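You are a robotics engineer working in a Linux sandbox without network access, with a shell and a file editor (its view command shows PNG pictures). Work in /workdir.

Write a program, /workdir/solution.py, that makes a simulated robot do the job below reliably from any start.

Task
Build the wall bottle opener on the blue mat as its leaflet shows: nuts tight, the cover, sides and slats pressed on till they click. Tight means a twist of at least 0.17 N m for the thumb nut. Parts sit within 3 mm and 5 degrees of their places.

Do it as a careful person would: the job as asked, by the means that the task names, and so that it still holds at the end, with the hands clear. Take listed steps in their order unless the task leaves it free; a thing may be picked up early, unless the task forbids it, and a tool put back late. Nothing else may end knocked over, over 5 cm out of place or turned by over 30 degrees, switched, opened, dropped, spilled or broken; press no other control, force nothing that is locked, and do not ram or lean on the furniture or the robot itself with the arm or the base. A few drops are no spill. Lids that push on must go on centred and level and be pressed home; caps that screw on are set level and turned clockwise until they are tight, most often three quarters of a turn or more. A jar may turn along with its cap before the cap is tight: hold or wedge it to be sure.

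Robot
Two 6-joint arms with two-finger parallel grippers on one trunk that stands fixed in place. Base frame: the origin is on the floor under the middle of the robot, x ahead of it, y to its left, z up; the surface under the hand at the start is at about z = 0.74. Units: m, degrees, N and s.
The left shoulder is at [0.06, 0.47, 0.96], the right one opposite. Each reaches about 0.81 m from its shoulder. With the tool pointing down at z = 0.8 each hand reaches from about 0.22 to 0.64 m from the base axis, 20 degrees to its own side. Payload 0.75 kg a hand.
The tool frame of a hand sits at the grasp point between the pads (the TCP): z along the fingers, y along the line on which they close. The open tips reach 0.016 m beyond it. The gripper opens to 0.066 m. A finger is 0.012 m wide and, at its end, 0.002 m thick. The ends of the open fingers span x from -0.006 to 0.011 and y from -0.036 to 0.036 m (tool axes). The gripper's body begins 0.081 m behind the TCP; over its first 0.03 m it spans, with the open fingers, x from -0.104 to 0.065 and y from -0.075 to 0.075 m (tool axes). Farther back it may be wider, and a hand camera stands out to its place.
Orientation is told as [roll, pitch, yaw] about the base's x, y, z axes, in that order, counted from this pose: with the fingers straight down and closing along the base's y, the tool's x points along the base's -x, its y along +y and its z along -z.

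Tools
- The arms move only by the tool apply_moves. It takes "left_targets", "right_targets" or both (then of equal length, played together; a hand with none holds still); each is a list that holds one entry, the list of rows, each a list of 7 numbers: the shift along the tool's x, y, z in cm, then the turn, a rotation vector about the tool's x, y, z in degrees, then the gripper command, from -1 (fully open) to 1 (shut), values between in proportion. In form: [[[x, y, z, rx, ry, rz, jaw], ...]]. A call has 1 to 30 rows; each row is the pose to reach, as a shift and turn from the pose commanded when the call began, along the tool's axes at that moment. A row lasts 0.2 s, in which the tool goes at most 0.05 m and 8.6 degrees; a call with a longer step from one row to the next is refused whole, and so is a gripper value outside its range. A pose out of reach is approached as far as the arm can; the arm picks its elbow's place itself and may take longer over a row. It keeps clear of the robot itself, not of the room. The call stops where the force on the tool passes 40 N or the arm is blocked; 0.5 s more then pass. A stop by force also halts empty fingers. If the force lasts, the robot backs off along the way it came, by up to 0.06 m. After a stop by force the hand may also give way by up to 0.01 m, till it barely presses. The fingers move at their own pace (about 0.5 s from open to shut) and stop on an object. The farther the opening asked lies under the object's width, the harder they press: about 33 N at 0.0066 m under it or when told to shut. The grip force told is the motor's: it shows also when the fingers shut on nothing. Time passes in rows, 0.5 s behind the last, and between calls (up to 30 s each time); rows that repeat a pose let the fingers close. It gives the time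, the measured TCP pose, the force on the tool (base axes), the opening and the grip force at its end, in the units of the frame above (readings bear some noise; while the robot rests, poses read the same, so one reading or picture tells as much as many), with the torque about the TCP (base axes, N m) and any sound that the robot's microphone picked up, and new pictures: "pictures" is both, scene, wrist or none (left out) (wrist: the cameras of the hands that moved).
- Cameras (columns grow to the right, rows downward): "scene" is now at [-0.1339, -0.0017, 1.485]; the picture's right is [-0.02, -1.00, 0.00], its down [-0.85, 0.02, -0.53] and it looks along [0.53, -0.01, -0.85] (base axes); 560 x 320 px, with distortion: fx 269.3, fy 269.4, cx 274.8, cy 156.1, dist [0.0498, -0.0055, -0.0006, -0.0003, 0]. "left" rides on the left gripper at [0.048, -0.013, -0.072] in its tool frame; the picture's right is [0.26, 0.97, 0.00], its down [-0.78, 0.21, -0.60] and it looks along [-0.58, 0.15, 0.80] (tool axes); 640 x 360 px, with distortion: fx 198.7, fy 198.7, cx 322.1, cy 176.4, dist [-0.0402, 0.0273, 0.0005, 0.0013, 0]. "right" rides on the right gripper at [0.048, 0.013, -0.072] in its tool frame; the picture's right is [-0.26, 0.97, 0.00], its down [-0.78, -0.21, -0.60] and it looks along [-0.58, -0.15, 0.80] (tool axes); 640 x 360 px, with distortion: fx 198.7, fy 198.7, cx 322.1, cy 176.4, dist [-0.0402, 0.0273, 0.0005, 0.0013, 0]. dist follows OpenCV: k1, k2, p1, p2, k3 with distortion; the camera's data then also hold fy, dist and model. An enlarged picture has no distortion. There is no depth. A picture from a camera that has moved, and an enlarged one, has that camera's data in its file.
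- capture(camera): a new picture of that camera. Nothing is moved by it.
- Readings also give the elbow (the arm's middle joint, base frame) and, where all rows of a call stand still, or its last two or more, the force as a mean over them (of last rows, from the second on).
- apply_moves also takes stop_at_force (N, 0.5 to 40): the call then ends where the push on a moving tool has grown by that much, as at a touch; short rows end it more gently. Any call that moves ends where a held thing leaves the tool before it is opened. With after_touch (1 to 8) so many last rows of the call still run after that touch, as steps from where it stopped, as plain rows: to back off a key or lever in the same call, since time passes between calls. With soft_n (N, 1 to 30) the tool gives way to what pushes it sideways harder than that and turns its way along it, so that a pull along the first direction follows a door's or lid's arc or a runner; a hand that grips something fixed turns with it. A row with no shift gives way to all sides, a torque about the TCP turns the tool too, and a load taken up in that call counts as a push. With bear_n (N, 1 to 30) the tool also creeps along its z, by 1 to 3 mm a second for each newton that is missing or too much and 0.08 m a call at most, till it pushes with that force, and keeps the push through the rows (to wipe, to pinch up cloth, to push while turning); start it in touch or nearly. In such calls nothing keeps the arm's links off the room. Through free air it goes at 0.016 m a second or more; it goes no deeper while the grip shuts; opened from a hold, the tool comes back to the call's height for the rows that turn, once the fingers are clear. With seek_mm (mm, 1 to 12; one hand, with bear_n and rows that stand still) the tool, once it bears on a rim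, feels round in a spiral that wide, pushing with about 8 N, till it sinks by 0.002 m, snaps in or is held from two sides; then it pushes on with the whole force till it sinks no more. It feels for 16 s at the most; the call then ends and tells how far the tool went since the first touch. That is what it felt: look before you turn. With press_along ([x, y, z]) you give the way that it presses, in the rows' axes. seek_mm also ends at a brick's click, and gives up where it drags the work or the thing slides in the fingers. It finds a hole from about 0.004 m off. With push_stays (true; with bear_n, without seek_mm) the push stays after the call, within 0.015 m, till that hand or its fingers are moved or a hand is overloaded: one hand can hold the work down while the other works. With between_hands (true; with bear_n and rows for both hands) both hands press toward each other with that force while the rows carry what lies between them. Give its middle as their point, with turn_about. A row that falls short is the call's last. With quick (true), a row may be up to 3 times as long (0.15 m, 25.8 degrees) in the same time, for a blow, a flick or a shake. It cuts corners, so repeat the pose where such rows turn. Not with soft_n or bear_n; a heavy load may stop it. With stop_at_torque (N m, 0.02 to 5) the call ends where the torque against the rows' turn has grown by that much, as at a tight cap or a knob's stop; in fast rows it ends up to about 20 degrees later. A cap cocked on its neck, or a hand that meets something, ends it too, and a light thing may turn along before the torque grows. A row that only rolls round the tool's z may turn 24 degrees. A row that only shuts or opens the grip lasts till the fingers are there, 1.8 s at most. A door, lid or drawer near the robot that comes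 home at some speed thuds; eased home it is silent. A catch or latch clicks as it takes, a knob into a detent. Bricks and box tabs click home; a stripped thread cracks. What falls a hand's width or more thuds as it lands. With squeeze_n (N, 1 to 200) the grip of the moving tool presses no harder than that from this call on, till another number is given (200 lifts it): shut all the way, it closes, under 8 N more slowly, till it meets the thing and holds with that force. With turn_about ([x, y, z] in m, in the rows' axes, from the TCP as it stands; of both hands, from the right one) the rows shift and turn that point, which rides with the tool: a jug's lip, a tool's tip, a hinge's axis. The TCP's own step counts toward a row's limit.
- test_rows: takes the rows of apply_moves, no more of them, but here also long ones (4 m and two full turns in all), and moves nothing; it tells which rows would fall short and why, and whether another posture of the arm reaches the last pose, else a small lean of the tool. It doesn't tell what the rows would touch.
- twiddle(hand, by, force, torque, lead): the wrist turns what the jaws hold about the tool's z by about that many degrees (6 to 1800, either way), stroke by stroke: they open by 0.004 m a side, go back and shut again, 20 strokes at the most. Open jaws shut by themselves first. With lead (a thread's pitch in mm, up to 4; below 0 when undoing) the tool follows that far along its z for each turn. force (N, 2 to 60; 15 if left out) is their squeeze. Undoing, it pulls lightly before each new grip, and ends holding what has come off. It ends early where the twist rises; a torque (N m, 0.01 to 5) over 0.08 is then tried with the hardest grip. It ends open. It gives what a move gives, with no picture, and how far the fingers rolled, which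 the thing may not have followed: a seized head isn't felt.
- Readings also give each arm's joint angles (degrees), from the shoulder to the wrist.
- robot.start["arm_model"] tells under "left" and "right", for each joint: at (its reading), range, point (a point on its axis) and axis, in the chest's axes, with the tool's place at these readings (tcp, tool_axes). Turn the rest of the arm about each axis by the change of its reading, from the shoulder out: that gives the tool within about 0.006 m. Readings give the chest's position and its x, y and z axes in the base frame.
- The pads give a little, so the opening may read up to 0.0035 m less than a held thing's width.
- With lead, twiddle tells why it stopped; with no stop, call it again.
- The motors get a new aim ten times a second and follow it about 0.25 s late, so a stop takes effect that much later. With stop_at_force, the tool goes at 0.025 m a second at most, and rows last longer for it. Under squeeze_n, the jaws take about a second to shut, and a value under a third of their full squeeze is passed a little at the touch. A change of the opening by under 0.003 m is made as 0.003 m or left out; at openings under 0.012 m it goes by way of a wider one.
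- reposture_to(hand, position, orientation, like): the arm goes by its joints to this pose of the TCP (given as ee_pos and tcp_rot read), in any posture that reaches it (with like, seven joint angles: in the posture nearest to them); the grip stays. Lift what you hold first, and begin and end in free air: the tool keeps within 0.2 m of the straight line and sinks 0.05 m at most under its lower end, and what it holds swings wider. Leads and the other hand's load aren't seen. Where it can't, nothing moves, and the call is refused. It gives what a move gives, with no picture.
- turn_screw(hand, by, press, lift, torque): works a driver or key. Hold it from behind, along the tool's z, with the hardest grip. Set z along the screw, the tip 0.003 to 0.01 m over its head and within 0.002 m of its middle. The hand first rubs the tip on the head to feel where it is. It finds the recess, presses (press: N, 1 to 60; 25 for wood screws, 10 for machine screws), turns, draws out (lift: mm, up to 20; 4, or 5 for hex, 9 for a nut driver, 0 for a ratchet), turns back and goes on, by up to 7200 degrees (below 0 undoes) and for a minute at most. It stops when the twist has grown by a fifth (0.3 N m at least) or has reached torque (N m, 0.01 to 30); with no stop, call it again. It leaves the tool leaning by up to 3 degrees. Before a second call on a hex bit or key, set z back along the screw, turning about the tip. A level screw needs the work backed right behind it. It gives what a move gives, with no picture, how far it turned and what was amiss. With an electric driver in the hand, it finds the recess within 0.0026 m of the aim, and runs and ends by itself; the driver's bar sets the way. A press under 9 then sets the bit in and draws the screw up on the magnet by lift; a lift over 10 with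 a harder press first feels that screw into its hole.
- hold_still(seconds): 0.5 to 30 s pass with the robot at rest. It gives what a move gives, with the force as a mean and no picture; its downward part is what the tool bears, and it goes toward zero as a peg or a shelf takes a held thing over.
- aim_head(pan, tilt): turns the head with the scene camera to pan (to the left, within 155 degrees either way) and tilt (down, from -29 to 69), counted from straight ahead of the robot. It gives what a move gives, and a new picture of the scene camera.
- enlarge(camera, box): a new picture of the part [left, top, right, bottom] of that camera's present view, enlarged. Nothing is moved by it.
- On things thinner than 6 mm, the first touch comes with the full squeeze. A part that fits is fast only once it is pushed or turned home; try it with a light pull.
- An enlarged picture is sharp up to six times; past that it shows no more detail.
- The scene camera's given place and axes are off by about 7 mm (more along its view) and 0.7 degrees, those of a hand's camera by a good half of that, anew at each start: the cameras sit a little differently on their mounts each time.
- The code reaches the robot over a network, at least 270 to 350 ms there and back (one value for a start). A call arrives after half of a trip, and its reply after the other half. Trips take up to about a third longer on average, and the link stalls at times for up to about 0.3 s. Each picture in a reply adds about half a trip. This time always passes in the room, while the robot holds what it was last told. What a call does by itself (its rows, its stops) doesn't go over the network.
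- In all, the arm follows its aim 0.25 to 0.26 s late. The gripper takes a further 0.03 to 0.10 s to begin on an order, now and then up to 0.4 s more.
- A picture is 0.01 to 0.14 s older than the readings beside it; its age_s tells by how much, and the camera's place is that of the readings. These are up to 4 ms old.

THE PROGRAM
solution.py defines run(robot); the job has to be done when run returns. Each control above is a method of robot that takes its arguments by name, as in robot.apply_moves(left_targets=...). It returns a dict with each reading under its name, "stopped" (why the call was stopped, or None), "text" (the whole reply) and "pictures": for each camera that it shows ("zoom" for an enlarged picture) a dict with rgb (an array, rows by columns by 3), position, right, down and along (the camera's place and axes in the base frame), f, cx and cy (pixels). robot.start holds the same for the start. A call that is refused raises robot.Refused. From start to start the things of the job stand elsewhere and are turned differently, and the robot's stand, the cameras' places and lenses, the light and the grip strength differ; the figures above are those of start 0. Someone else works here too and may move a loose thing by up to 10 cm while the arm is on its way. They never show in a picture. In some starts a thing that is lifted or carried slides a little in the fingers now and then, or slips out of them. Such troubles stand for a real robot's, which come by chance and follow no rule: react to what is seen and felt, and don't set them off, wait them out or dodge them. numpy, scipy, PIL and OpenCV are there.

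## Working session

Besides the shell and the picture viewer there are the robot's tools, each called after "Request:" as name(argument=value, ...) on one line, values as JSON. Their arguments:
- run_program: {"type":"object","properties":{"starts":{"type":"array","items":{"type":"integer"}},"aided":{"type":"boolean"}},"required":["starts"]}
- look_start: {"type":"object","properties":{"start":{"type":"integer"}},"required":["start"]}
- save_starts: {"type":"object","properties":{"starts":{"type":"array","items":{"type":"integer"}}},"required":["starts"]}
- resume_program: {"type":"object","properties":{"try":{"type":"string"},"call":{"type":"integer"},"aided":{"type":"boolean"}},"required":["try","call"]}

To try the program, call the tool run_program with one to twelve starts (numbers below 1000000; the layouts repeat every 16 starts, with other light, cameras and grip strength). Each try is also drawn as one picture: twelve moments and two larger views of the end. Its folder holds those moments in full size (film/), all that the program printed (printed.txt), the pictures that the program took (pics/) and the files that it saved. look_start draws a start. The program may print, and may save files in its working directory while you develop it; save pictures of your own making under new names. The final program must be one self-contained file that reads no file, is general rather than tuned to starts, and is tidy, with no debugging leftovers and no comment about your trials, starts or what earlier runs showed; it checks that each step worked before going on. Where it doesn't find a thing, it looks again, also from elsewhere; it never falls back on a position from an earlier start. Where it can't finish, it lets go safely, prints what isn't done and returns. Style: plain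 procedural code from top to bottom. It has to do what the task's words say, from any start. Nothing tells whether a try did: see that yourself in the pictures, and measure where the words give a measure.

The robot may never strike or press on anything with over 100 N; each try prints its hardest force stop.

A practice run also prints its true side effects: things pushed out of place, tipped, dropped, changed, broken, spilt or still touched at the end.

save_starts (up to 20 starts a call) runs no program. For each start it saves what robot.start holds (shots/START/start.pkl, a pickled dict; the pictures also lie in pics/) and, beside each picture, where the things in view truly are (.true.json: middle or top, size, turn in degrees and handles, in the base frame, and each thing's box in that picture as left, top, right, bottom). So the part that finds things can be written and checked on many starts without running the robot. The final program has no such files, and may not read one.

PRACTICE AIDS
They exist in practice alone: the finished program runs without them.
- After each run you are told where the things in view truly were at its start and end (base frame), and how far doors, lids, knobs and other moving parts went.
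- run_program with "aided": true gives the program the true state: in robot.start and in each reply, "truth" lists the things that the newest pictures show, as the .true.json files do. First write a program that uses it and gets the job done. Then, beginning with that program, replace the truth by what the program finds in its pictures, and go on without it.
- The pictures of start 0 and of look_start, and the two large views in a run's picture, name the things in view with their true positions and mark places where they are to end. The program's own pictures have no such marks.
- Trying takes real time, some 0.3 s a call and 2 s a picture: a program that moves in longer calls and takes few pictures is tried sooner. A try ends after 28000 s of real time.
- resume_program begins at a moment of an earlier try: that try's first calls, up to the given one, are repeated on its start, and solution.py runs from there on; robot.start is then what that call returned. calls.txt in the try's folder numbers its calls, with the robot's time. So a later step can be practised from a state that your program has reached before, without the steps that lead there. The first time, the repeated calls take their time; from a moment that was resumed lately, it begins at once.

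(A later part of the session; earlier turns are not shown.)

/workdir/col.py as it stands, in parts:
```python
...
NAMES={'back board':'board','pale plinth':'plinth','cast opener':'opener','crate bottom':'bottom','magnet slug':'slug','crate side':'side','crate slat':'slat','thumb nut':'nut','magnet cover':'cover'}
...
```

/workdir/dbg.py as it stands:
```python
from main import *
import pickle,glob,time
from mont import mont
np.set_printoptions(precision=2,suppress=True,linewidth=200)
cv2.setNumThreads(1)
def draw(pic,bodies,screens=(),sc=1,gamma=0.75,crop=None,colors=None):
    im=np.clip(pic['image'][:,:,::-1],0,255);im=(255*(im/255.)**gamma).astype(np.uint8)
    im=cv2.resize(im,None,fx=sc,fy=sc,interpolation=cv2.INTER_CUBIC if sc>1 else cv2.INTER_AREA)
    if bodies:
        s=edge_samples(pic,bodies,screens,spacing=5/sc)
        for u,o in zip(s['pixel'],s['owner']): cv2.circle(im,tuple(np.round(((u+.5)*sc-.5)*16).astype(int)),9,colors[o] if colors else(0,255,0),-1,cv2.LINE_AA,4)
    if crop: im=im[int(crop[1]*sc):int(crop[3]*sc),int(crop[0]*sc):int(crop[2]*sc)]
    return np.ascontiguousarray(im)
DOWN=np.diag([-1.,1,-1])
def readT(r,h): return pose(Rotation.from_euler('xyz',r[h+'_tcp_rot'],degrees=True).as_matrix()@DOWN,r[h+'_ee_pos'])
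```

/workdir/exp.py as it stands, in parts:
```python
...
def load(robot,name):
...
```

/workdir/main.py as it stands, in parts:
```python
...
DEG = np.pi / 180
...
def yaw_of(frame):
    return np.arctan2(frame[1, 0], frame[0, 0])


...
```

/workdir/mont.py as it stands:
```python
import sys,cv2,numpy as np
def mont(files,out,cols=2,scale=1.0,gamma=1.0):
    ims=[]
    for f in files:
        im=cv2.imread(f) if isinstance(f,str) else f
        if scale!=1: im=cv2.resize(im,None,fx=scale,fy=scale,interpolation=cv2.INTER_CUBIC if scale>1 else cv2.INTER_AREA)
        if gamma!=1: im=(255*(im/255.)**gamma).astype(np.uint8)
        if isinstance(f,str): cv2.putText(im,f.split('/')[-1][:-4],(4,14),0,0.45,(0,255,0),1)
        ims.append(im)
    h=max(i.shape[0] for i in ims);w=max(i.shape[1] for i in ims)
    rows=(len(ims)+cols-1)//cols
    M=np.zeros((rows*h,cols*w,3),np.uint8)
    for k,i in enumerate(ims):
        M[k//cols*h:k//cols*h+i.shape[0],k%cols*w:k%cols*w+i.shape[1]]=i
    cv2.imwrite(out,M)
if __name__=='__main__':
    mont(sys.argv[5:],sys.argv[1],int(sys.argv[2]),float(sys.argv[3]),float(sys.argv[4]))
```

Request:
run_program(starts=[17,18,19,20,21,23,25,26,27], aided=true)

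```text
start 17: the program ran to its end; ended at 1286 s after 714 calls; force stops 0; side effects: none; picture: runs/029_start17/film.png
truly, at the start (base frame, m): back board middle [0.535, 0.14, 0.766], turned -90.0 degrees; pale plinth middle [0.32, 0.285, 0.757], turned -90.0 degrees; cast opener middle [0.391, 0.263, 0.762], turned -87.0 degrees; crate bottom middle [0.413, 0.14, 0.771], turned -90.0 degrees; magnet slug middle [0.406, -0.085, 0.75], turned -113.0 degrees; thumb nut middle [0.49, 0.344, 0.75], turned 98.0 degrees; crate side middle [0.313, 0.14, 0.777], turned -90.0 degrees; crate slat middle [0.358, 0.019, 0.757], turned -90.0 degrees; thumb nut middle [0.56, 0.352, 0.75], turned 90.0 degrees; crate side middle [0.363, 0.14, 0.777], turned -90.0 degrees; crate slat middle [0.363, -0.035, 0.757], turned -90.0 degrees; magnet cover middle [0.538, -0.087, 0.753], turned -105.0 degrees; end panel middle [0.505, 0.405, 0.874], turned 0.0 degrees; end panel middle [0.505, 0.468, 0.874], turned 0.0 degrees; long divider middle [0.335, 0.508, 0.786], turned -90.0 degrees; short divider middle [0.505, 0.533, 0.781], turned 0.0 degrees
truly, at the end (base frame, m): back board middle [0.533, 0.143, 0.766], turned -91.0 degrees; pale plinth middle [0.533, 0.233, 0.767], turned 89.0 degrees; cast opener middle [0.533, 0.232, 0.782], turned -90.0 degrees; crate bottom middle [0.531, -0.004, 0.778], turned 179.0 degrees; thumb nut middle [0.533, 0.188, 0.787], turned -34.0 degrees; crate side middle [0.489, 0.035, 0.783], turned -90.0 degrees; crate slat middle [0.531, 0.006, 0.809], turned -91.0 degrees; thumb nut middle [0.534, 0.278, 0.787], turned 0.0 degrees; crate side middle [0.575, 0.034, 0.783], turned -90.0 degrees; crate slat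 middle [0.532, 0.064, 0.809], turned -90.0 degrees; magnet cover middle [0.532, 0.127, 0.775], turned -17.0 degrees; long divider middle [0.335, 0.508, 0.786], turned -90.0 degrees; end panel middle [0.505, 0.405, 0.874], turned 0.0 degrees; end panel middle [0.505, 0.468, 0.874], turned 0.0 degrees; short divider middle [0.505, 0.533, 0.781], turned 0.0 degrees; short divider middle [0.505, 0.593, 0.781], turned 0.0 degrees
0 plinth True 89s; 1 opener True 194s; 2 nut True 626s; 3 nut True 405s; 4 slug True 62s; 5 cover True 155s; 6 bottom True 66s; 7 side True 160s; 8 side True 84s; 9 slat True 64s; 10 slat True 68s; cpu 53 rss 185

start 18: the program ran to its end; ended at 1253 s after 752 calls; force stops 0; side effects: none; picture: runs/029_start18/film.png
truly, at the start (base frame, m): back board middle [0.585, 0.04, 0.766], turned -90.0 degrees; pale plinth middle [0.37, 0.185, 0.757], turned -90.0 degrees; cast opener middle [0.467, 0.163, 0.762], turned -55.0 degrees; crate bottom middle [0.463, 0.04, 0.771], turned -90.0 degrees; magnet slug middle [0.613, -0.174, 0.75], turned 7.0 degrees; thumb nut middle [0.501, 0.043, 0.75], turned 69.0 degrees; crate side middle [0.363, 0.04, 0.777], turned -90.0 degrees; crate slat middle [0.412, -0.079, 0.757], turned -97.0 degrees; thumb nut middle [0.508, 0.255, 0.75], turned -148.0 degrees; crate side middle [0.413, 0.04, 0.777], turned -90.0 degrees; crate slat middle [0.412, -0.135, 0.757], turned -90.0 degrees; magnet cover middle [0.673, -0.207, 0.753], turned -135.0 degrees; end panel middle [0.555, 0.304, 0.874], turned 0.0 degrees; long divider middle [0.385, 0.407, 0.786], turned -90.0 degrees; end panel middle [0.555, 0.368, 0.874], turned 0.0 degrees
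truly, at the end (base frame, m): back board middle [0.58, 0.039, 0.766], turned -89.0 degrees; pale plinth middle [0.579, 0.129, 0.767], turned 91.0 degrees; cast opener middle [0.579, 0.129, 0.782], turned -89.0 degrees; crate bottom middle [0.583, -0.108, 0.778], turned -179.0 degrees; thumb nut middle [0.578, 0.174, 0.787], turned 15.0 degrees; crate side middle [0.625, -0.068, 0.783], turned -89.0 degrees; crate slat middle [0.582, -0.04, 0.809], turned -89.0 degrees; thumb nut middle [0.579, 0.084, 0.787], turned 97.0 degrees; crate side middle [0.539, -0.07, 0.783], turned -89.0 degrees; crate slat middle [0.583, -0.098, 0.809], turned -89.0 degrees; magnet cover middle [0.581, 0.023, 0.775], turned -94.0 degrees; long divider middle [0.385, 0.407, 0.786], turned -90.0 degrees; end panel middle [0.555, 0.368, 0.874], turned 0.0 degrees; end panel middle [0.555, 0.304, 0.874], turned 0.0 degrees; short divider middle [0.555, 0.433, 0.781], turned 0.0 degrees; handle bar middle [0.345, 0.698, 0.761], turned -90.0 degrees
0 plinth True 83s; 1 opener True 67s; 2 nut True 665s; 3 nut True 496s; 4 slug True 81s; 5 cover True 85s; 6 bottom True 71s; 7 side True 202s; 8 side True 89s; 9 slat True 64s; 10 slat True 101s; cpu 61 rss 198

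start 19: the program ran to its end; ended at 820 s after 484 calls; force stops 0; side effects: none; picture: runs/029_start19/film.png
truly, at the start (base frame, m): back board middle [0.535, 0.04, 0.766], turned -90.0 degrees; pale plinth middle [0.32, 0.185, 0.757], turned -90.0 degrees; cast opener middle [0.394, 0.166, 0.762], turned -85.0 degrees; crate bottom middle [0.413, 0.04, 0.771], turned -90.0 degrees; magnet slug middle [0.34, -0.203, 0.75], turned -97.0 degrees; thumb nut middle [0.479, 0.262, 0.75], turned -179.0 degrees; crate side middle [0.313, 0.04, 0.777], turned -90.0 degrees; crate slat middle [0.363, -0.057, 0.757], turned -93.0 degrees; thumb nut middle [0.59, 0.262, 0.75], turned -146.0 degrees; crate side middle [0.363, 0.04, 0.777], turned -90.0 degrees; crate slat middle [0.362, -0.138, 0.757], turned -90.0 degrees; magnet cover middle [0.482, -0.2, 0.753], turned 166.0 degrees; end panel middle [0.505, 0.304, 0.874], turned 0.0 degrees; end panel middle [0.505, 0.368, 0.874], turned 0.0 degrees; long divider middle [0.335, 0.407, 0.786], turned -90.0 degrees; short divider middle [0.505, 0.433, 0.781], turned 0.0 degrees
truly, at the end (base frame, m): back board middle [0.533, 0.091, 0.766], turned -89.0 degrees; pale plinth middle [0.531, 0.182, 0.767], turned 91.0 degrees; cast opener middle [0.531, 0.182, 0.782], turned -89.0 degrees; crate bottom middle [0.413, 0.04, 0.771], turned -90.0 degrees; magnet slug middle [0.34, -0.203, 0.75], turned -97.0 degrees; thumb nut middle [0.53, 0.226, 0.787], turned 134.0 degrees; crate side middle [0.313, 0.04, 0.777], turned -90.0 degrees; crate slat middle [0.363, -0.057, 0.757], turned -93.0 degrees; thumb nut middle [0.633, 0.17, 0.752], turned 109.0 degrees; crate side middle [0.363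, 0.04, 0.777], turned -90.0 degrees; crate slat middle [0.362, -0.138, 0.757], turned -90.0 degrees; magnet cover middle [0.482, -0.2, 0.753], turned 166.0 degrees; end panel middle [0.504, 0.323, 0.874], turned 0.0 degrees; end panel middle [0.505, 0.368, 0.874], turned 0.0 degrees; short divider middle [0.505, 0.433, 0.781], turned 0.0 degrees; leaflet middle [0.772, 0.142, 0.873], turned -103.0 degrees
0 plinth True 537s; 1 opener True 125s; 2 nut False 622s; cpu 77 rss 174

start 20: the program ran to its end; ended at 321 s after 178 calls; force stops 0; side effects: none; picture: runs/029_start20/film.png
truly, at the start (base frame, m): back board middle [0.571, -0.033, 0.766], turned -93.0 degrees; pale plinth middle [0.37, 0.135, 0.757], turned -90.0 degrees; cast opener middle [0.453, 0.135, 0.762], turned -90.0 degrees; crate bottom middle [0.463, -0.01, 0.771], turned -90.0 degrees; magnet slug middle [0.423, -0.243, 0.75], turned -46.0 degrees; thumb nut middle [0.52, 0.181, 0.75], turned 158.0 degrees; crate side middle [0.363, -0.01, 0.777], turned -90.0 degrees; crate slat middle [0.413, -0.102, 0.757], turned -84.0 degrees; thumb nut middle [0.661, 0.188, 0.75], turned -49.0 degrees; crate side middle [0.413, -0.01, 0.777], turned -90.0 degrees; crate slat middle [0.412, -0.185, 0.757], turned -90.0 degrees; magnet cover middle [0.561, -0.251, 0.753], turned -58.0 degrees; end panel middle [0.555, 0.254, 0.874], turned 0.0 degrees; long divider middle [0.385, 0.357, 0.786], turned -90.0 degrees; end panel middle [0.555, 0.318, 0.874], turned 0.0 degrees
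truly, at the end (base frame, m): back board middle [0.552, -0.012, 0.766], turned -88.0 degrees; pale plinth middle [0.548, 0.079, 0.767], turned -88.0 degrees; cast opener middle [0.548, 0.079, 0.782], turned -88.0 degrees; crate bottom middle [0.463, -0.01, 0.771], turned -90.0 degrees; magnet slug middle [0.423, -0.243, 0.75], turned -46.0 degrees; thumb nut middle [0.52, 0.181, 0.75], turned 158.0 degrees; crate side middle [0.363, -0.01, 0.777], turned -90.0 degrees; crate slat middle [0.413, -0.102, 0.757], turned -84.0 degrees; thumb nut middle [0.658, 0.187, 0.75], turned -49.0 degrees; crate side middle [0.413, -0.01, 0.777], turned -90.0 degrees; crate slat middle [0.412, -0.185, 0.757], turned -90.0 degrees; magnet cover middle [0.561, -0.251, 0.753], turned -58.0 degrees; long divider middle [0.385, 0.357, 0.786], turned -90.0 degrees; handle bar middle [0.345, 0.648, 0.761], turned -90.0 degrees; end panel middle [0.555, 0.318, 0.874], turned 0.0 degrees; top rail middle [0.4, 0.648, 0.757], turned -90.0 degrees
0 plinth True 157s; 1 opener True 65s; 2 nut False 202s; cpu 62 rss 187

start 21: the program ran to its end; ended at 1389 s after 764 calls; force stops 1, the hardest at 41 N; side effects: none; picture: runs/029_start21/film.png
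truly, at the start (base frame, m): back board middle [0.585, 0.14, 0.766], turned -90.0 degrees; pale plinth middle [0.37, 0.285, 0.757], turned -90.0 degrees; cast opener middle [0.44, 0.283, 0.762], turned -92.0 degrees; crate bottom middle [0.463, 0.14, 0.771], turned -90.0 degrees; magnet slug middle [0.324, 0.1, 0.75], turned 155.0 degrees; thumb nut middle [0.54, 0.353, 0.75], turned 86.0 degrees; crate side middle [0.363, 0.14, 0.777], turned -90.0 degrees; crate slat middle [0.413, 0.029, 0.757], turned -86.0 degrees; thumb nut middle [0.656, 0.35, 0.75], turned 89.0 degrees; crate side middle [0.413, 0.14, 0.777], turned -90.0 degrees; crate slat middle [0.412, -0.035, 0.757], turned -90.0 degrees; magnet cover middle [0.516, -0.097, 0.753], turned -53.0 degrees; end panel middle [0.555, 0.404, 0.874], turned 0.0 degrees; end panel middle [0.555, 0.468, 0.874], turned 0.0 degrees; long divider middle [0.385, 0.507, 0.786], turned -90.0 degrees; short divider middle [0.555, 0.533, 0.781], turned 0.0 degrees
truly, at the end (base frame, m): back board middle [0.557, 0.188, 0.766], turned -90.0 degrees; pale plinth middle [0.557, 0.279, 0.767], turned 90.0 degrees; cast opener middle [0.558, 0.278, 0.782], turned -90.0 degrees; crate bottom middle [0.558, 0.04, 0.779], turned 0.0 degrees; thumb nut middle [0.557, 0.233, 0.787], turned -54.0 degrees; crate side middle [0.328, 0.075, 0.754], turned -78.0 degrees; crate slat middle [0.414, 0.026, 0.757], turned -81.0 degrees; thumb nut middle [0.557, 0.323, 0.787], turned 35.0 degrees; crate side middle [0.601, 0.065, 0.768], turned -27.0 degrees; crate slat middle [0.412, -0.035, 0.757], turned -90.0 degrees; magnet cover middle [0.557, 0.172, 0.775], turned 36.0 degrees; long divider middle [0.385, 0.507, 0.786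], turned -90.0 degrees; end panel middle [0.555, 0.404, 0.874], turned 0.0 degrees; end panel middle [0.555, 0.468, 0.874], turned 0.0 degrees; short divider middle [0.555, 0.533, 0.781], turned 0.0 degrees; short divider middle [0.555, 0.593, 0.781], turned 0.0 degrees
0 plinth True 87s; 1 opener True 97s; 2 nut True 589s; 3 nut True 475s; 4 slug True 61s; 5 cover True 127s; 6 bottom True 93s; 7 side False 684s; cpu 97 rss 186

start 23: the program ran to its end; ended at 2194 s after 1358 calls; force stops 4, the hardest at 40 N; side effects: none; picture: runs/029_start23/film.png
truly, at the start (base frame, m): back board middle [0.585, 0.09, 0.766], turned -90.0 degrees; pale plinth middle [0.37, 0.235, 0.757], turned -90.0 degrees; cast opener middle [0.453, 0.235, 0.762], turned -90.0 degrees; crate bottom middle [0.463, 0.09, 0.771], turned -90.0 degrees; magnet slug middle [0.544, -0.113, 0.75], turned -148.0 degrees; thumb nut middle [0.423, 0.324, 0.75], turned 100.0 degrees; crate side middle [0.363, 0.09, 0.777], turned -90.0 degrees; crate slat middle [0.412, -0.003, 0.757], turned -89.0 degrees; thumb nut middle [0.514, 0.292, 0.75], turned 165.0 degrees; crate side middle [0.413, 0.09, 0.777], turned -90.0 degrees; crate slat middle [0.411, -0.09, 0.757], turned -91.0 degrees; magnet cover middle [0.617, -0.149, 0.753], turned -79.0 degrees; end panel middle [0.555, 0.354, 0.874], turned 0.0 degrees; end panel middle [0.555, 0.418, 0.874], turned 0.0 degrees; long divider middle [0.385, 0.457, 0.786], turned -90.0 degrees; short divider middle [0.555, 0.483, 0.781], turned 0.0 degrees
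truly, at the end (base frame, m): back board middle [0.613, 0.092, 0.766], turned -101.0 degrees; pale plinth middle [0.63, 0.18, 0.767], turned 79.0 degrees; cast opener middle [0.63, 0.18, 0.782], turned -101.0 degrees; crate bottom middle [0.583, -0.051, 0.778], turned 169.0 degrees; thumb nut middle [0.621, 0.137, 0.787], turned -85.0 degrees; crate side middle [0.363, 0.09, 0.777], turned -90.0 degrees; crate slat middle [0.412, -0.003, 0.757], turned -89.0 degrees; thumb nut middle [0.639, 0.225, 0.787], turned 103.0 degrees; crate side middle [0.413, 0.09, 0.777], turned -90.0 degrees; crate slat middle [0.411, -0.09, 0.757], turned -91.0 degrees; magnet cover middle [0.609, 0.077, 0.775], turned 73.0 degrees; long divider middle [0.385, 0.457, 0.786], turned -90.0 degrees; end panel middle [0.555, 0.418, 0.874], turned 0.0 degrees; end panel middle [0.555, 0.354, 0.874], turned 0.0 degrees; short divider middle [0.555, 0.483, 0.781], turned 0.0 degrees; short divider middle [0.555, 0.543, 0.781], turned 0.0 degrees
0 plinth True 1850s; 1 opener True 51s; 2 nut True 462s; 3 nut True 509s; 4 slug True 113s; 5 cover True 123s; 6 bottom True 74s; 7 side False 15s; cpu 55 rss 188

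start 25: the program ran to its end; ended at 1951 s after 1287 calls; force stops 0; side effects: none; picture: runs/029_start25/film.png
truly, at the start (base frame, m): back board middle [0.585, 0.09, 0.766], turned -90.0 degrees; pale plinth middle [0.37, 0.235, 0.757], turned -90.0 degrees; cast opener middle [0.446, 0.218, 0.762], turned -87.0 degrees; crate bottom middle [0.463, 0.09, 0.771], turned -90.0 degrees; magnet slug middle [0.497, -0.157, 0.75], turned 18.0 degrees; thumb nut middle [0.544, 0.294, 0.75], turned -139.0 degrees; crate side middle [0.363, 0.09, 0.777], turned -90.0 degrees; crate slat middle [0.41, 0.001, 0.757], turned -81.0 degrees; thumb nut middle [0.69, 0.277, 0.75], turned -130.0 degrees; crate side middle [0.413, 0.09, 0.777], turned -90.0 degrees; crate slat middle [0.411, -0.08, 0.757], turned -85.0 degrees; magnet cover middle [0.682, -0.134, 0.753], turned -115.0 degrees; end panel middle [0.555, 0.355, 0.874], turned 0.0 degrees; end panel middle [0.555, 0.418, 0.874], turned 0.0 degrees; long divider middle [0.385, 0.458, 0.786], turned -90.0 degrees; short divider middle [0.555, 0.483, 0.781], turned 0.0 degrees
truly, at the end (base frame, m): back board middle [0.586, 0.089, 0.766], turned -90.0 degrees; pale plinth middle [0.366, 0.23, 0.757], turned -89.0 degrees; cast opener middle [0.446, 0.218, 0.762], turned -87.0 degrees; crate bottom middle [0.463, 0.09, 0.771], turned -90.0 degrees; magnet slug middle [0.497, -0.157, 0.75], turned 18.0 degrees; thumb nut middle [0.544, 0.294, 0.75], turned -139.0 degrees; crate side middle [0.363, 0.09, 0.777], turned -90.0 degrees; crate slat middle [0.41, 0.001, 0.757], turned -81.0 degrees; thumb nut middle [0.69, 0.277, 0.75], turned -130.0 degrees; crate side middle [0.413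, 0.09, 0.777], turned -90.0 degrees; crate slat middle [0.411, -0.08, 0.757], turned -85.0 degrees; magnet cover middle [0.682, -0.134, 0.753], turned -115.0 degrees; long divider middle [0.385, 0.458, 0.786], turned -90.0 degrees; end panel middle [0.555, 0.418, 0.874], turned 0.0 degrees; end panel middle [0.555, 0.355, 0.874], turned 0.0 degrees; short divider middle [0.555, 0.483, 0.781], turned 0.0 degrees
0 plinth False 2772s; cpu 51 rss 189

start 26: the program ran to its end; ended at 345 s after 179 calls; force stops 0; side effects: none; picture: runs/029_start26/film.png
truly, at the start (base frame, m): back board middle [0.542, 0.032, 0.766], turned 96.0 degrees; pale plinth middle [0.32, 0.185, 0.757], turned -90.0 degrees; cast opener middle [0.403, 0.185, 0.762], turned -90.0 degrees; crate bottom middle [0.413, 0.04, 0.771], turned -90.0 degrees; magnet slug middle [0.362, -0.198, 0.75], turned -90.0 degrees; thumb nut middle [0.533, 0.255, 0.75], turned 91.0 degrees; crate side middle [0.313, 0.04, 0.777], turned -90.0 degrees; crate slat middle [0.362, -0.059, 0.757], turned -92.0 degrees; thumb nut middle [0.584, 0.249, 0.75], turned -9.0 degrees; crate side middle [0.363, 0.04, 0.777], turned -90.0 degrees; crate slat middle [0.359, -0.137, 0.757], turned -94.0 degrees; magnet cover middle [0.592, -0.193, 0.753], turned 177.0 degrees; end panel middle [0.505, 0.305, 0.874], turned 0.0 degrees; end panel middle [0.505, 0.368, 0.874], turned 0.0 degrees; long divider middle [0.335, 0.408, 0.786], turned -90.0 degrees; short divider middle [0.505, 0.433, 0.781], turned 0.0 degrees
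truly, at the end (base frame, m): back board middle [0.541, 0.031, 0.766], turned 95.0 degrees; pale plinth middle [0.548, -0.059, 0.767], turned -85.0 degrees; cast opener middle [0.548, -0.059, 0.782], turned 96.0 degrees; crate bottom middle [0.413, 0.04, 0.771], turned -90.0 degrees; magnet slug middle [0.362, -0.198, 0.75], turned -90.0 degrees; thumb nut middle [0.533, 0.255, 0.75], turned 91.0 degrees; crate side middle [0.313, 0.04, 0.777], turned -90.0 degrees; crate slat middle [0.362, -0.059, 0.757], turned -92.0 degrees; thumb nut middle [0.584, 0.249, 0.75], turned -9.0 degrees; crate side middle [0.363, 0.039, 0.777], turned -89.0 degrees; crate slat middle [0.359, -0.137, 0.757], turned -94.0 degrees; magnet cover middle [0.592, -0.193, 0.753], turned 177.0 degrees; long divider middle [0.335, 0.408, 0.786], turned -90.0 degrees; end panel middle [0.505, 0.368, 0.874], turned 0.0 degrees; end panel middle [0.505, 0.305, 0.874], turned 0.0 degrees; short divider middle [0.505, 0.433, 0.781], turned 0.0 degrees
0 plinth True 84s; 1 opener True 240s; 2 nut False 170s; cpu 105 rss 200

start 27: the program ran to its end; ended at 1189 s after 686 calls; force stops 0; side effects: none; picture: runs/029_start27/film.png
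truly, at the start (base frame, m): back board middle [0.535, 0.14, 0.766], turned -90.0 degrees; pale plinth middle [0.32, 0.285, 0.757], turned -90.0 degrees; cast opener middle [0.384, 0.267, 0.762], turned -91.0 degrees; crate bottom middle [0.413, 0.14, 0.771], turned -90.0 degrees; magnet slug middle [0.591, -0.093, 0.75], turned -132.0 degrees; thumb nut middle [0.647, 0.33, 0.75], turned -170.0 degrees; crate side middle [0.313, 0.14, 0.777], turned -90.0 degrees; crate slat middle [0.363, 0.055, 0.757], turned -92.0 degrees; thumb nut middle [0.545, 0.362, 0.75], turned 158.0 degrees; crate side middle [0.363, 0.14, 0.777], turned -90.0 degrees; crate slat middle [0.367, -0.033, 0.757], turned -90.0 degrees; magnet cover middle [0.535, -0.1, 0.753], turned -133.0 degrees; end panel middle [0.505, 0.404, 0.874], turned 0.0 degrees; end panel middle [0.505, 0.468, 0.874], turned 0.0 degrees; long divider middle [0.335, 0.507, 0.786], turned -90.0 degrees; short divider middle [0.505, 0.533, 0.781], turned 0.0 degrees
truly, at the end (base frame, m): back board middle [0.535, 0.139, 0.766], turned -90.0 degrees; pale plinth middle [0.536, 0.23, 0.767], turned 90.0 degrees; cast opener middle [0.535, 0.23, 0.782], turned -90.0 degrees; thumb nut middle [0.535, 0.184, 0.787], turned 103.0 degrees; crate side middle [0.491, 0.032, 0.783], turned 90.0 degrees; crate slat middle [0.534, 0.06, 0.809], turned -90.0 degrees; thumb nut middle [0.535, 0.274, 0.787], turned 113.0 degrees; crate side middle [0.577, 0.031, 0.783], turned -90.0 degrees; crate slat middle [0.534, 0.002, 0.809], turned -91.0 degrees; magnet cover middle [0.535, 0.123, 0.775], turned -18.0 degrees; long divider middle [0.335, 0.507, 0.786], turned -90.0 degrees; end panel middle [0.505, 0.404, 0.874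], turned 0.0 degrees; end panel middle [0.505, 0.468, 0.874], turned 0.0 degrees; short divider middle [0.505, 0.533, 0.781], turned 0.0 degrees; short divider middle [0.505, 0.593, 0.781], turned 0.0 degrees
0 plinth True 89s; 1 opener True 61s; 2 nut True 584s; 3 nut True 424s; 4 slug True 121s; 5 cover True 127s; 6 bottom True 78s; 7 side True 173s; 8 side True 104s; 9 slat True 63s; 10 slat True 70s; cpu 59 rss 198
```

```bash
cd /workdir; head -62 runs/029_start25/log.txt | cut -c1-170; echo; grep -vE "bear" runs/029_start23/log.txt | head -34 | cut -c1-170
```

```text
#16 L1 ok x5 m0.69 brd 0.67/282 cam 10.1/5.6 
#18 L2 ok x5 m0.61 brd 0.65/196 cam 8.6/1.8 
#20 L3 ok x5 m0.62 brd 0.53/221 cam 6.5/1.4 
#30 L4 ok x1 m0.75 brd 0.87/149 cam 5.7/3.5 
#32 L5 ok x1 m0.71 brd 0.86/238 cam 2.9/0.7 
#34 L6 ok x1 m0.76 brd 0.84/252 cam 2.6/0.4 
#34 MISSING []
#34 PLAN plinth ('fit', 'left', 1.5, 20, array([0., 0., 4.]))
#34 take_hold
 #39 L7 ok x5 m0.67 brd 0.85/24 cam 5.6/1.9 plinth 0.83/285 true [-145. -215.   15.] err [-1.4 -0.1  0.8] tilt 0/0
#48 L8 ok x4 m0.78 brd 0.76/238 cam 3.7/0.3 plinth 0.95/272 true [-51.   1.  55.] err [-9.6  0.3  4.5] tilt 2/3 at [29.3  1.3 34.5 -0.1  1.5  0.7]
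#49 lower_onto
 #52 L9 ok x1 m0.80 brd 0.80/235 cam 0.8/0.3 plinth 0.94/272 true [-82.   1.  56.] err [-10.4   0.4   3.7] tilt 0/2 at [-2.4  1.4 34.7 -0.1 -0.  -0.1]
 #54   bear 4 [-0.9  1.6 32.4  0.3 -0.2  0.2] [-11.0, 4.6, 10.7]
 #55   bear 4 [-1.   1.7 32.7  0.4 -0.1  0.2] [8.6, -1.9, 3.7]
 #56   bear 4 [-0.8  1.6 32.7  0.6 -0.1  0.2] [14.6, -4.6, 4.6]
 #57   bear 4 [-0.9  1.5 32.7  0.6 -0.   0.3] [15.2, -3.8, 4.2]
 #58   bear 4 [-0.7  1.3 32.6  0.7 -0.1  0.7] [7.7, -1.1, 6.1]
 #59   bear 4 [-0.5  1.4 32.5  0.7 -0.1  0.7] [6.8, -0.7, 9.4]
 #60   bear 4 [-0.5  1.4 32.4  0.6 -0.1  0.6] [-12.6, 4.9, 9.6]
 #61   bear 4 [-0.5  1.  32.7  0.4 -0.   0.7] [-13.9, 6.0, 5.2]
 #62   bear 4 [-0.7  1.2 32.7  0.3 -0.   0.5] [-14.5, 5.7, 6.6]
 #63   bear 4 [-0.7  1.4 32.7  0.3 -0.   0.5] [12.7, -4.6, 3.4]
 #64   bear 4 [-0.9  0.7 32.7  0.8 -0.1  0.8] [16.8, -6.3, 2.1]
 #65   bear 4 [-1.1  0.3 32.9  0.7  0.   0.7] [6.8, -3.3, 2.9]
 #66   bear 4 [-1.  -0.8 32.6  0.6  0.   0.6] [-0.7, -0.3, 5.4]
 #67   bear 4 [-0.9 -0.9 32.7  0.6  0.   0.8] [15.0, -2.3, 3.2]
 #68   bear 4 [-0.8 -0.9 32.5  0.6  0.   0.8] [8.0, -1.5, 8.0]
 #69   bear 4 [-0.7 -0.7 32.5  0.7  0.   0.8] [7.5, -1.7, 8.7]
 #70   bear 4 [-0.7 -0.5 32.5  0.1  0.2  0.6] [-14.8, 9.1, 9.0]
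 #71   bear 4 [-0.4  0.  32.6  0.2  0.3  0.6] [1.2, 1.8, 6.5]
 #72   bear 4 [-0.3  0.  32.6  0.3  0.3  0.6] [0.8, 1.8, 7.0]
 #73   bear 4 [ 0.5  0.6 32.8  0.1  0.2  0.6] [-14.9, 8.2, 10.9]
 #74   bear 4 [ 0.8  1.1 32.8  0.2  0.2  0.6] [-1.4, 1.2, 10.9]
 #75   bear 4 [ 0.9  1.3 32.6  0.1  0.3  0.5] [-15.3, 6.5, 6.7]
 #76   bear 4 [ 0.9  1.4 32.6  0.1  0.3  0.4] [-12.9, 5.2, 6.3]
 #77   bear 4 [ 0.9  1.7 32.5  0.1  0.3  0.3] [-15.1, 5.6, 7.6]
 #78   bear 4 [ 0.9  1.9 32.6  0.3 -0.1  0.2] [10.5, -4.7, 8.3]
 #79   bear 4 [ 0.4  1.4 32.7  0.7 -0.  -0.1] [15.9, -7.0, 4.1]
 #80   bear 4 [-0.4  0.3 32.4  0.7 -0.  -0.1] [15.7, -8.0, 3.1]
 #81   bear 4 [-0.7 -0.4 32.5  1.  -0.1 -0.3] [9.7, -5.8, 4.2]
 #82   bear 4 [-1.3 -1.7 32.4  0.9 -0.1 -0.2] [15.6, -7.8, 2.8]
 #83   bear 4 [-1.3 -2.2 32.3  0.6 -0.   0.2] [-12.3, 4.8, 8.0]
 #84   bear 4 [-1.1 -1.9 32.4  0.2  0.1  0.3] [6.5, -2.1, 9.2]
 #85   bear 4 [-1.  -1.7 32.4  0.2  0.1  0.3] [10.7, -3.6, 8.3]
 #86   bear 4 [-0.1 -0.7 32.6  0.1  0.3  0.2] [-13.5, 8.0, 9.7]
 #87   bear 4 [ 0.8  0.2 32.5  0.   0.3  0.3] [-11.9, 7.1, 9.5]
 #88   bear 4 [ 1.1  1.  32.6  0.1  0.4  0.5] [-14.5, 8.1, 9.4]
#88 lower_onto FALSE
#93 L10 ok x1 m0.81 brd 0.84/233 cam 1.1/0.1 plinth 0.95/270 true [-47.  -2.  62.] err [-6.7 -0.7  4.7] tilt 0/2 at [36.4 -2.8 41.7 -0.1 -0.6 -0.5]
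#94 lower_onto
 #97 L11 ok x1 m0.73 brd 0.81/234 cam 2.1/0.4 plinth 0.95/270 true [-84.   3.  57.] err [-6.3 -0.8  1.7] tilt 0/2 at [-0.3  2.2 33.7 -0.2  0.3  0. ]
 #99   bear 4 [ 0.5  1.1 30.7  0.5 -0.1  0. ] [5.3, -2.2, 8.5]
 #100   bear 4 [ 0.3  0.9 30.9  0.5 -0.1  0. ] [16.0, -6.7, 1.2]
 #101   bear 4 [ 0.2  0.8 30.9  0.4 -0.1  0. ] [15.5, -6.4, 1.3]
 #102   bear 4 [ 0.1  0.1 30.9  0.2 -0.1  0.3] [-13.9, 4.8, 6.2]
 #103   bear 4 [ 0.1 -0.  31.1 -0.   0.1  0.3] [-14.3, 6.2, 5.2]
 #104   bear 4 [ 0.2  0.1 31.  -0.   0.1  0.3] [-3.7, 2.5, 5.9]
 #105   bear 4 [ 0.3  0.3 30.9 -0.1  0.1  0.2] [-15.3, 5.1, 8.4]
 #106   bear 4 [ 0.4  0.5 30.9 -0.2  0.1  0.1] [-15.7, 5.7, 8.5]
 #107   bear 4 [ 0.5  0.7 30.9  0.  -0.   0.1] [14.8, -6.0, 3.5]
 #108   bear 4 [ 0.3  0.7 30.8  0.2 -0.   0. ] [6.5, -3.9, 3.9]

#16 L1 ok x5 m0.65 brd 0.61/336 cam 29.1/6.0 
#18 L2 ok x5 m0.68 brd 0.59/213 cam 3.3/1.1 
#20 L3 ok x5 m0.63 brd 0.54/243 cam 1.6/1.0 
#30 L4 ok x1 m0.80 brd 0.74/158 cam 35.5/3.4 
#32 L5 ok x1 m0.76 brd 0.83/216 cam 13.8/1.3 
#34 L6 ok x1 m0.78 brd 0.80/253 cam 2.9/0.5 
#34 MISSING []
#34 PLAN plinth ('fit', 'left', 1.8, 20, array([0., 0., 4.]))
#34 take_hold
 #39 L7 ok x1 m0.84 brd 0.91/24 cam 10.8/1.7 plinth 0.91/396 true [-145. -215.   15.] err [ 1.2 -2.1  0.1] tilt 0/0
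#48 L8 ok x1 m0.73 brd 0.55/239 cam 1.5/0.5 plinth 0.94/299 true [-50.   3.  54.] err [-8.3  0.1  5.2] tilt 1/2 at [31.6  3.1 34.2 -0.   0.6 -0.5]
#49 lower_onto
 #52 L9 ok x1 m0.79 brd 0.81/241 cam 1.8/0.1 plinth 0.94/299 true [-83.   2.  55.] err [-7.7 -0.1  4.3] tilt 0/2 at [-0.7  1.9 34.3 -0.2  0.2  0.1]
#87 lower_onto FALSE
#92 L10 ok x1 m0.79 brd 0.75/252 cam 0.9/0.2 plinth 0.91/300 true [-52.  -3.  61.] err [-8.   0.1  5.5] tilt 0/2 at [30.  -3.  41.5 -0.3  0.3 -0.1]
#93 lower_onto
 #96 L11 ok x1 m0.80 brd 0.81/243 cam 1.2/0.1 plinth 0.93/300 true [-82.   1.  54.] err [-8.7  0.5  5.4] tilt 0/2 at [-0.7  1.5 34.4 -0.1 -0.2 -0.1]
#133 lower_onto FALSE
#138 L12 ok x1 m0.80 brd 0.65/173 cam 0.4/0.2 plinth 0.94/301 true [-51.  -1.  61.] err [-7.5  0.3  6. ] tilt 1/2 at [31.4 -0.7 42.   0.   0.7 -0.5]
#139 lower_onto
 #142 L13 ok x1 m0.80 brd 0.79/245 cam 0.9/0.1 plinth 0.94/302 true [-82.   1.  54.] err [-8.8  0.3  5.7] tilt 0/2 at [-0.8  1.3 34.7 -0.4 -0.1  0.1]
#177 lower_onto FALSE
#179 FAILED plinth
#179 free_hand
 #179 put_down
  #184 L14 ok x1 m0.79 brd 0.90/22 cam 2.7/0.2 plinth 0.88/303 true [-144. -209.   52.] err [ 0.9 -2.4  0.1] tilt 1/1
  #191 L15 ok x1 m0.77 brd 0.95/16 cam 2.4/0.3 plinth 0.95/277 true [-142. -213.   15.] err [ 0.9 -3.7  1.4] tilt 1/0
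#191 survey
#196 PLAN plinth ('fit', 'left', 1.9, 20, array([-0., -0.,  4.]))
#196 take_hold
 #200 L16 ok x1 m0.79 brd 0.96/16 cam 0.7/0.1 plinth 0.95/289 true [-142. -213.   15.] err [ 1.3 -4.2  1.7] tilt 1/0
#211 L17 ok x1 m0.79 brd 0.71/134 cam 1.6/0.4 plinth 0.94/312 true [-53.   1.  57.] err [-11.7   0.8   6.3] tilt 1/3 at [25.3  1.8 38.3 -0.3  0.5 -0.3]
#212 lower_onto
 #215 L18 ok x1 m0.81 brd 0.80/234 cam 2.4/0.3 plinth 0.94/312 true [-80.  -1.  54.] err [-10.5   0.6   4.1] tilt 1/3 at [-0.5 -0.5 33.1 -0.7 -0.1 -0. ]
```

```bash
cd /workdir; python3 - <<'E'
import json,glob,collections
from col import NAMES
S=collections.defaultdict(lambda:collections.defaultdict(set))
for s in range(16):
    for f in glob.glob(f'shots/{s}/pics/*.true.json'):
        for t in json.load(open(f))['things']:
            if t['name'] in NAMES:S[t['name']][tuple(t['size'])].add(s)
for k,v in S.items():print(k,dict(v))
E
python3 mont.py v/a.png 1 1 1 runs/029_start25/L007.jpg runs/029_start25/L009.jpg
```

```text
back board {(0.33, 0.112, 0.049): {0, 1, 2, 3, 4, 5, 6, 7, 8, 9, 10, 11, 12, 13, 14, 15}}
pale plinth {(0.128, 0.052, 0.01): {0, 1, 2, 3, 4, 5, 6, 7, 8, 9, 10, 11, 12, 13, 14, 15}}
cast opener {(0.116, 0.042, 0.02): {0, 1, 2, 3, 4, 5, 6, 7, 8, 9, 10, 11, 12, 13, 14, 15}}
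crate bottom {(0.072, 0.008, 0.049): {0, 1, 2, 3, 4, 5, 6, 7, 8, 9, 10, 11, 12, 13, 14, 15}}
magnet slug {(0.02, 0.02, 0.02): {0, 1, 2, 3, 4, 5, 6, 7, 8, 9, 10, 11, 12, 13, 14, 15}}
thumb nut {(0.024, 0.024, 0.021): {0, 1, 2, 3, 4, 5, 6, 7, 8, 9, 10, 11, 12, 13, 14, 15}}
crate side {(0.096, 0.012, 0.061): {0, 1, 2, 3, 4, 5, 6, 7, 8, 9, 10, 11, 12, 13, 14, 15}}
crate slat {(0.034, 0.108, 0.01): {0, 1, 2, 3, 4, 5, 6, 7, 8, 9, 10, 11, 12, 13, 14, 15}}
magnet cover {(0.036, 0.036, 0.026): {0, 1, 2, 3, 4, 5, 6, 7, 8, 9, 10, 11, 12, 13, 14, 15}}
```

View /workdir/v/a.png

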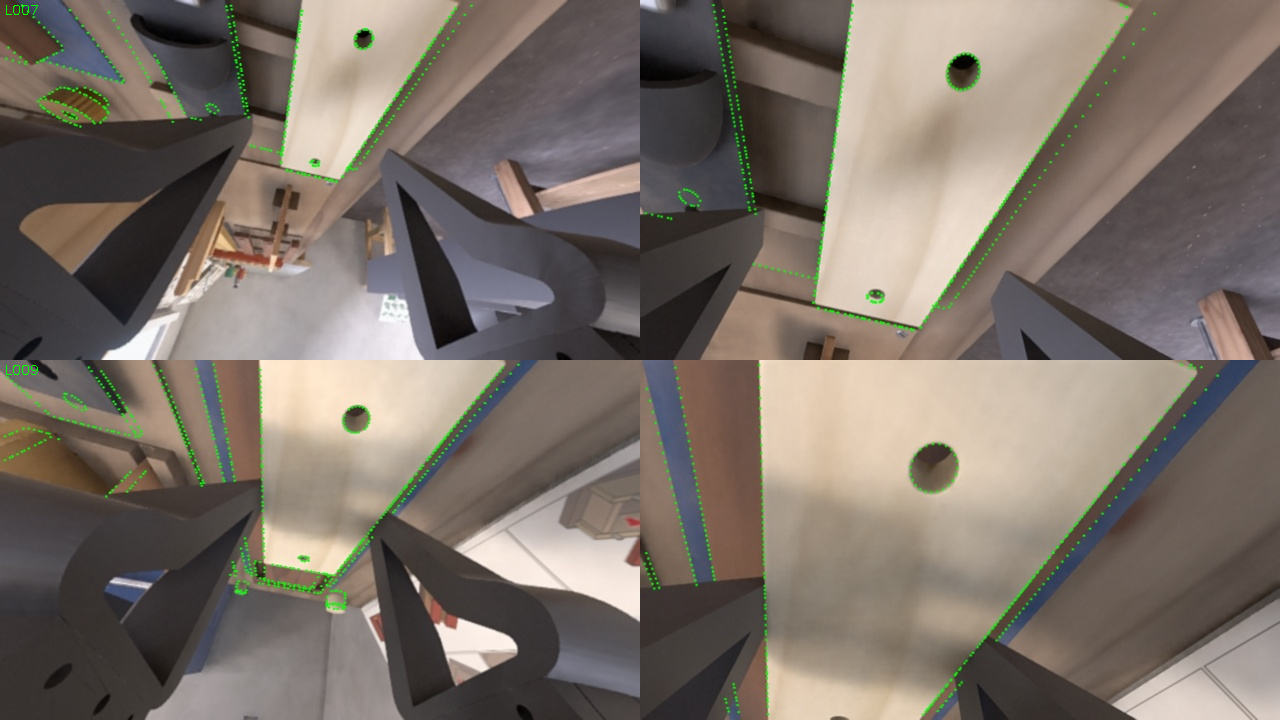

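```bash
cd /workdir; python3 mont.py v/a.png 2 1 1 runs/029_start25/L00{1,2,3,4,5,6}.jpg; head -7 runs/029_start{17,18,19,20,21,26,27}/log.txt | grep -E "L[1-6] |==>" | awk '/==>/{printf "\n%s ",$2;next}{printf "%s %s %s | ",$5,$7,$9}'; python3 - <<'E'
import pickle,glob,numpy as np
from main import *
for s in (17,18,19,20,21,23,25,26,27):
    j=pickle.load(open(glob.glob(f'runs/029_start{s}/s0_*.pkl')[0],'rb'))
    print(s,'bench',np.round(j['bench']['pose'][:2,3]*1e3,1),round(yaw_of(j['bench']['pose'])/DEG,1),'board',np.round(j['board']['pose'][:3,3]*1e3,1),round(yaw_of(j['board']['pose'])/DEG,1),[np.round(a['fingers'][:3,3]*1e3,1) for a in j['arms']])
E
```

```text
runs/029_start17/log.txt m0.80 0.78/172 16.3/3.3 | m0.82 0.81/211 2.3/0.9 | m0.76 0.74/236 2.0/0.2 | m0.79 0.78/200 19.4/7.1 | m0.74 0.81/236 8.3/0.6 | m0.76 0.80/271 1.3/0.5 | 
runs/029_start18/log.txt m0.74 0.77/222 7.5/2.2 | m0.75 0.75/203 0.6/0.3 | m0.70 0.70/218 3.0/0.3 | m0.82 0.82/178 4.3/2.7 | m0.78 0.84/238 4.0/0.4 | m0.76 0.71/217 2.2/0.4 | 
runs/029_start19/log.txt m0.63 0.23/9 15.0/2.2 | 
runs/029_start20/log.txt m0.79 0.75/306 8.4/1.8 | m0.77 0.77/183 7.9/0.8 | m0.77 0.81/197 1.4/0.4 | m0.73 0.77/179 10.1/1.6 | m0.74 0.81/327 5.2/0.6 | m0.74 0.75/221 2.5/0.5 | 
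runs/029_start21/log.txt m0.79 0.76/236 8.3/2.6 | m0.80 0.82/216 2.4/0.4 | m0.72 0.71/219 0.9/0.1 | m0.82 0.87/119 8.0/3.5 | m0.78 0.83/236 6.2/0.5 | m0.79 0.85/338 4.6/0.7 | 
runs/029_start26/log.txt m0.80 0.83/160 9.7/4.2 | m0.82 0.90/230 1.4/0.2 | m0.79 0.81/232 1.4/0.2 | m0.76 0.80/289 12.0/3.3 | m0.70 0.72/197 4.8/0.2 | m0.74 0.73/231 2.9/0.5 | 
runs/029_start27/log.txt m0.78 0.81/242 11.2/9.8 | m0.78 0.78/214 4.0/0.6 | m0.75 0.76/220 2.5/0.6 | m0.79 0.88/144 9.4/3.2 | m0.79 0.86/247 1.9/0.1 | m0.81 0.84/258 2.5/0.5 | 17 bench [523.  131.6] -0.6 board [523.2 132.1 742.2] -90.5 [array([ 3. , -3.1, -1.2]), array([-2.2, -2.8,  6.9])]
18 bench [583.3  32.7] -0.5 board [583.7  32.7 742.1] -90.6 [array([ 1.1, -1.1,  2.4]), array([ 4.2, -2.4,  0.7])]
19 bench [527.6  46.3] -0.2 board [521.   46.7 742. ] -87.1 [array([0., 0., 0.]), array([0., 0., 0.])]
20 bench [587.4 -13.8] -0.2 board [573.  -37.3 742.1] -93.0 [array([ 5.5, -4.4, -3.5]), array([ 6.5,  0.2, -2.1])]
21 bench [587.4 130.9] -0.6 board [588.  131.  742.2] -90.5 [array([ 2.8, -0.3, -4.3]), array([ 1.6, -1.5,  4.1])]
23 bench [620.6  95.8] 0.6 board [620.5  96.5 742.2] -89.4 [array([ 0.4, -1.2, -4.9]), array([ 3.4, -4.3,  6. ])]
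25 bench [579.9  91.3] 0.6 board [580.4  92.1 742.1] -89.5 [array([ 4.4, -2.2, -1.3]), array([6.9, 2.6, 1.1])]
26 bench [529.6  29.1] -0.1 board [536.6  20.9 742. ] 95.6 [array([1.9, 0.5, 0.6]), array([-0.6, -2.3,  2.3])]
27 bench [526.1 137.9] -0.2 board [526.5 138.1 742.1] -90.2 [array([ 2.9,  0.5, -1.4]), array([ 4.4, -2.3, -1.8])]
```

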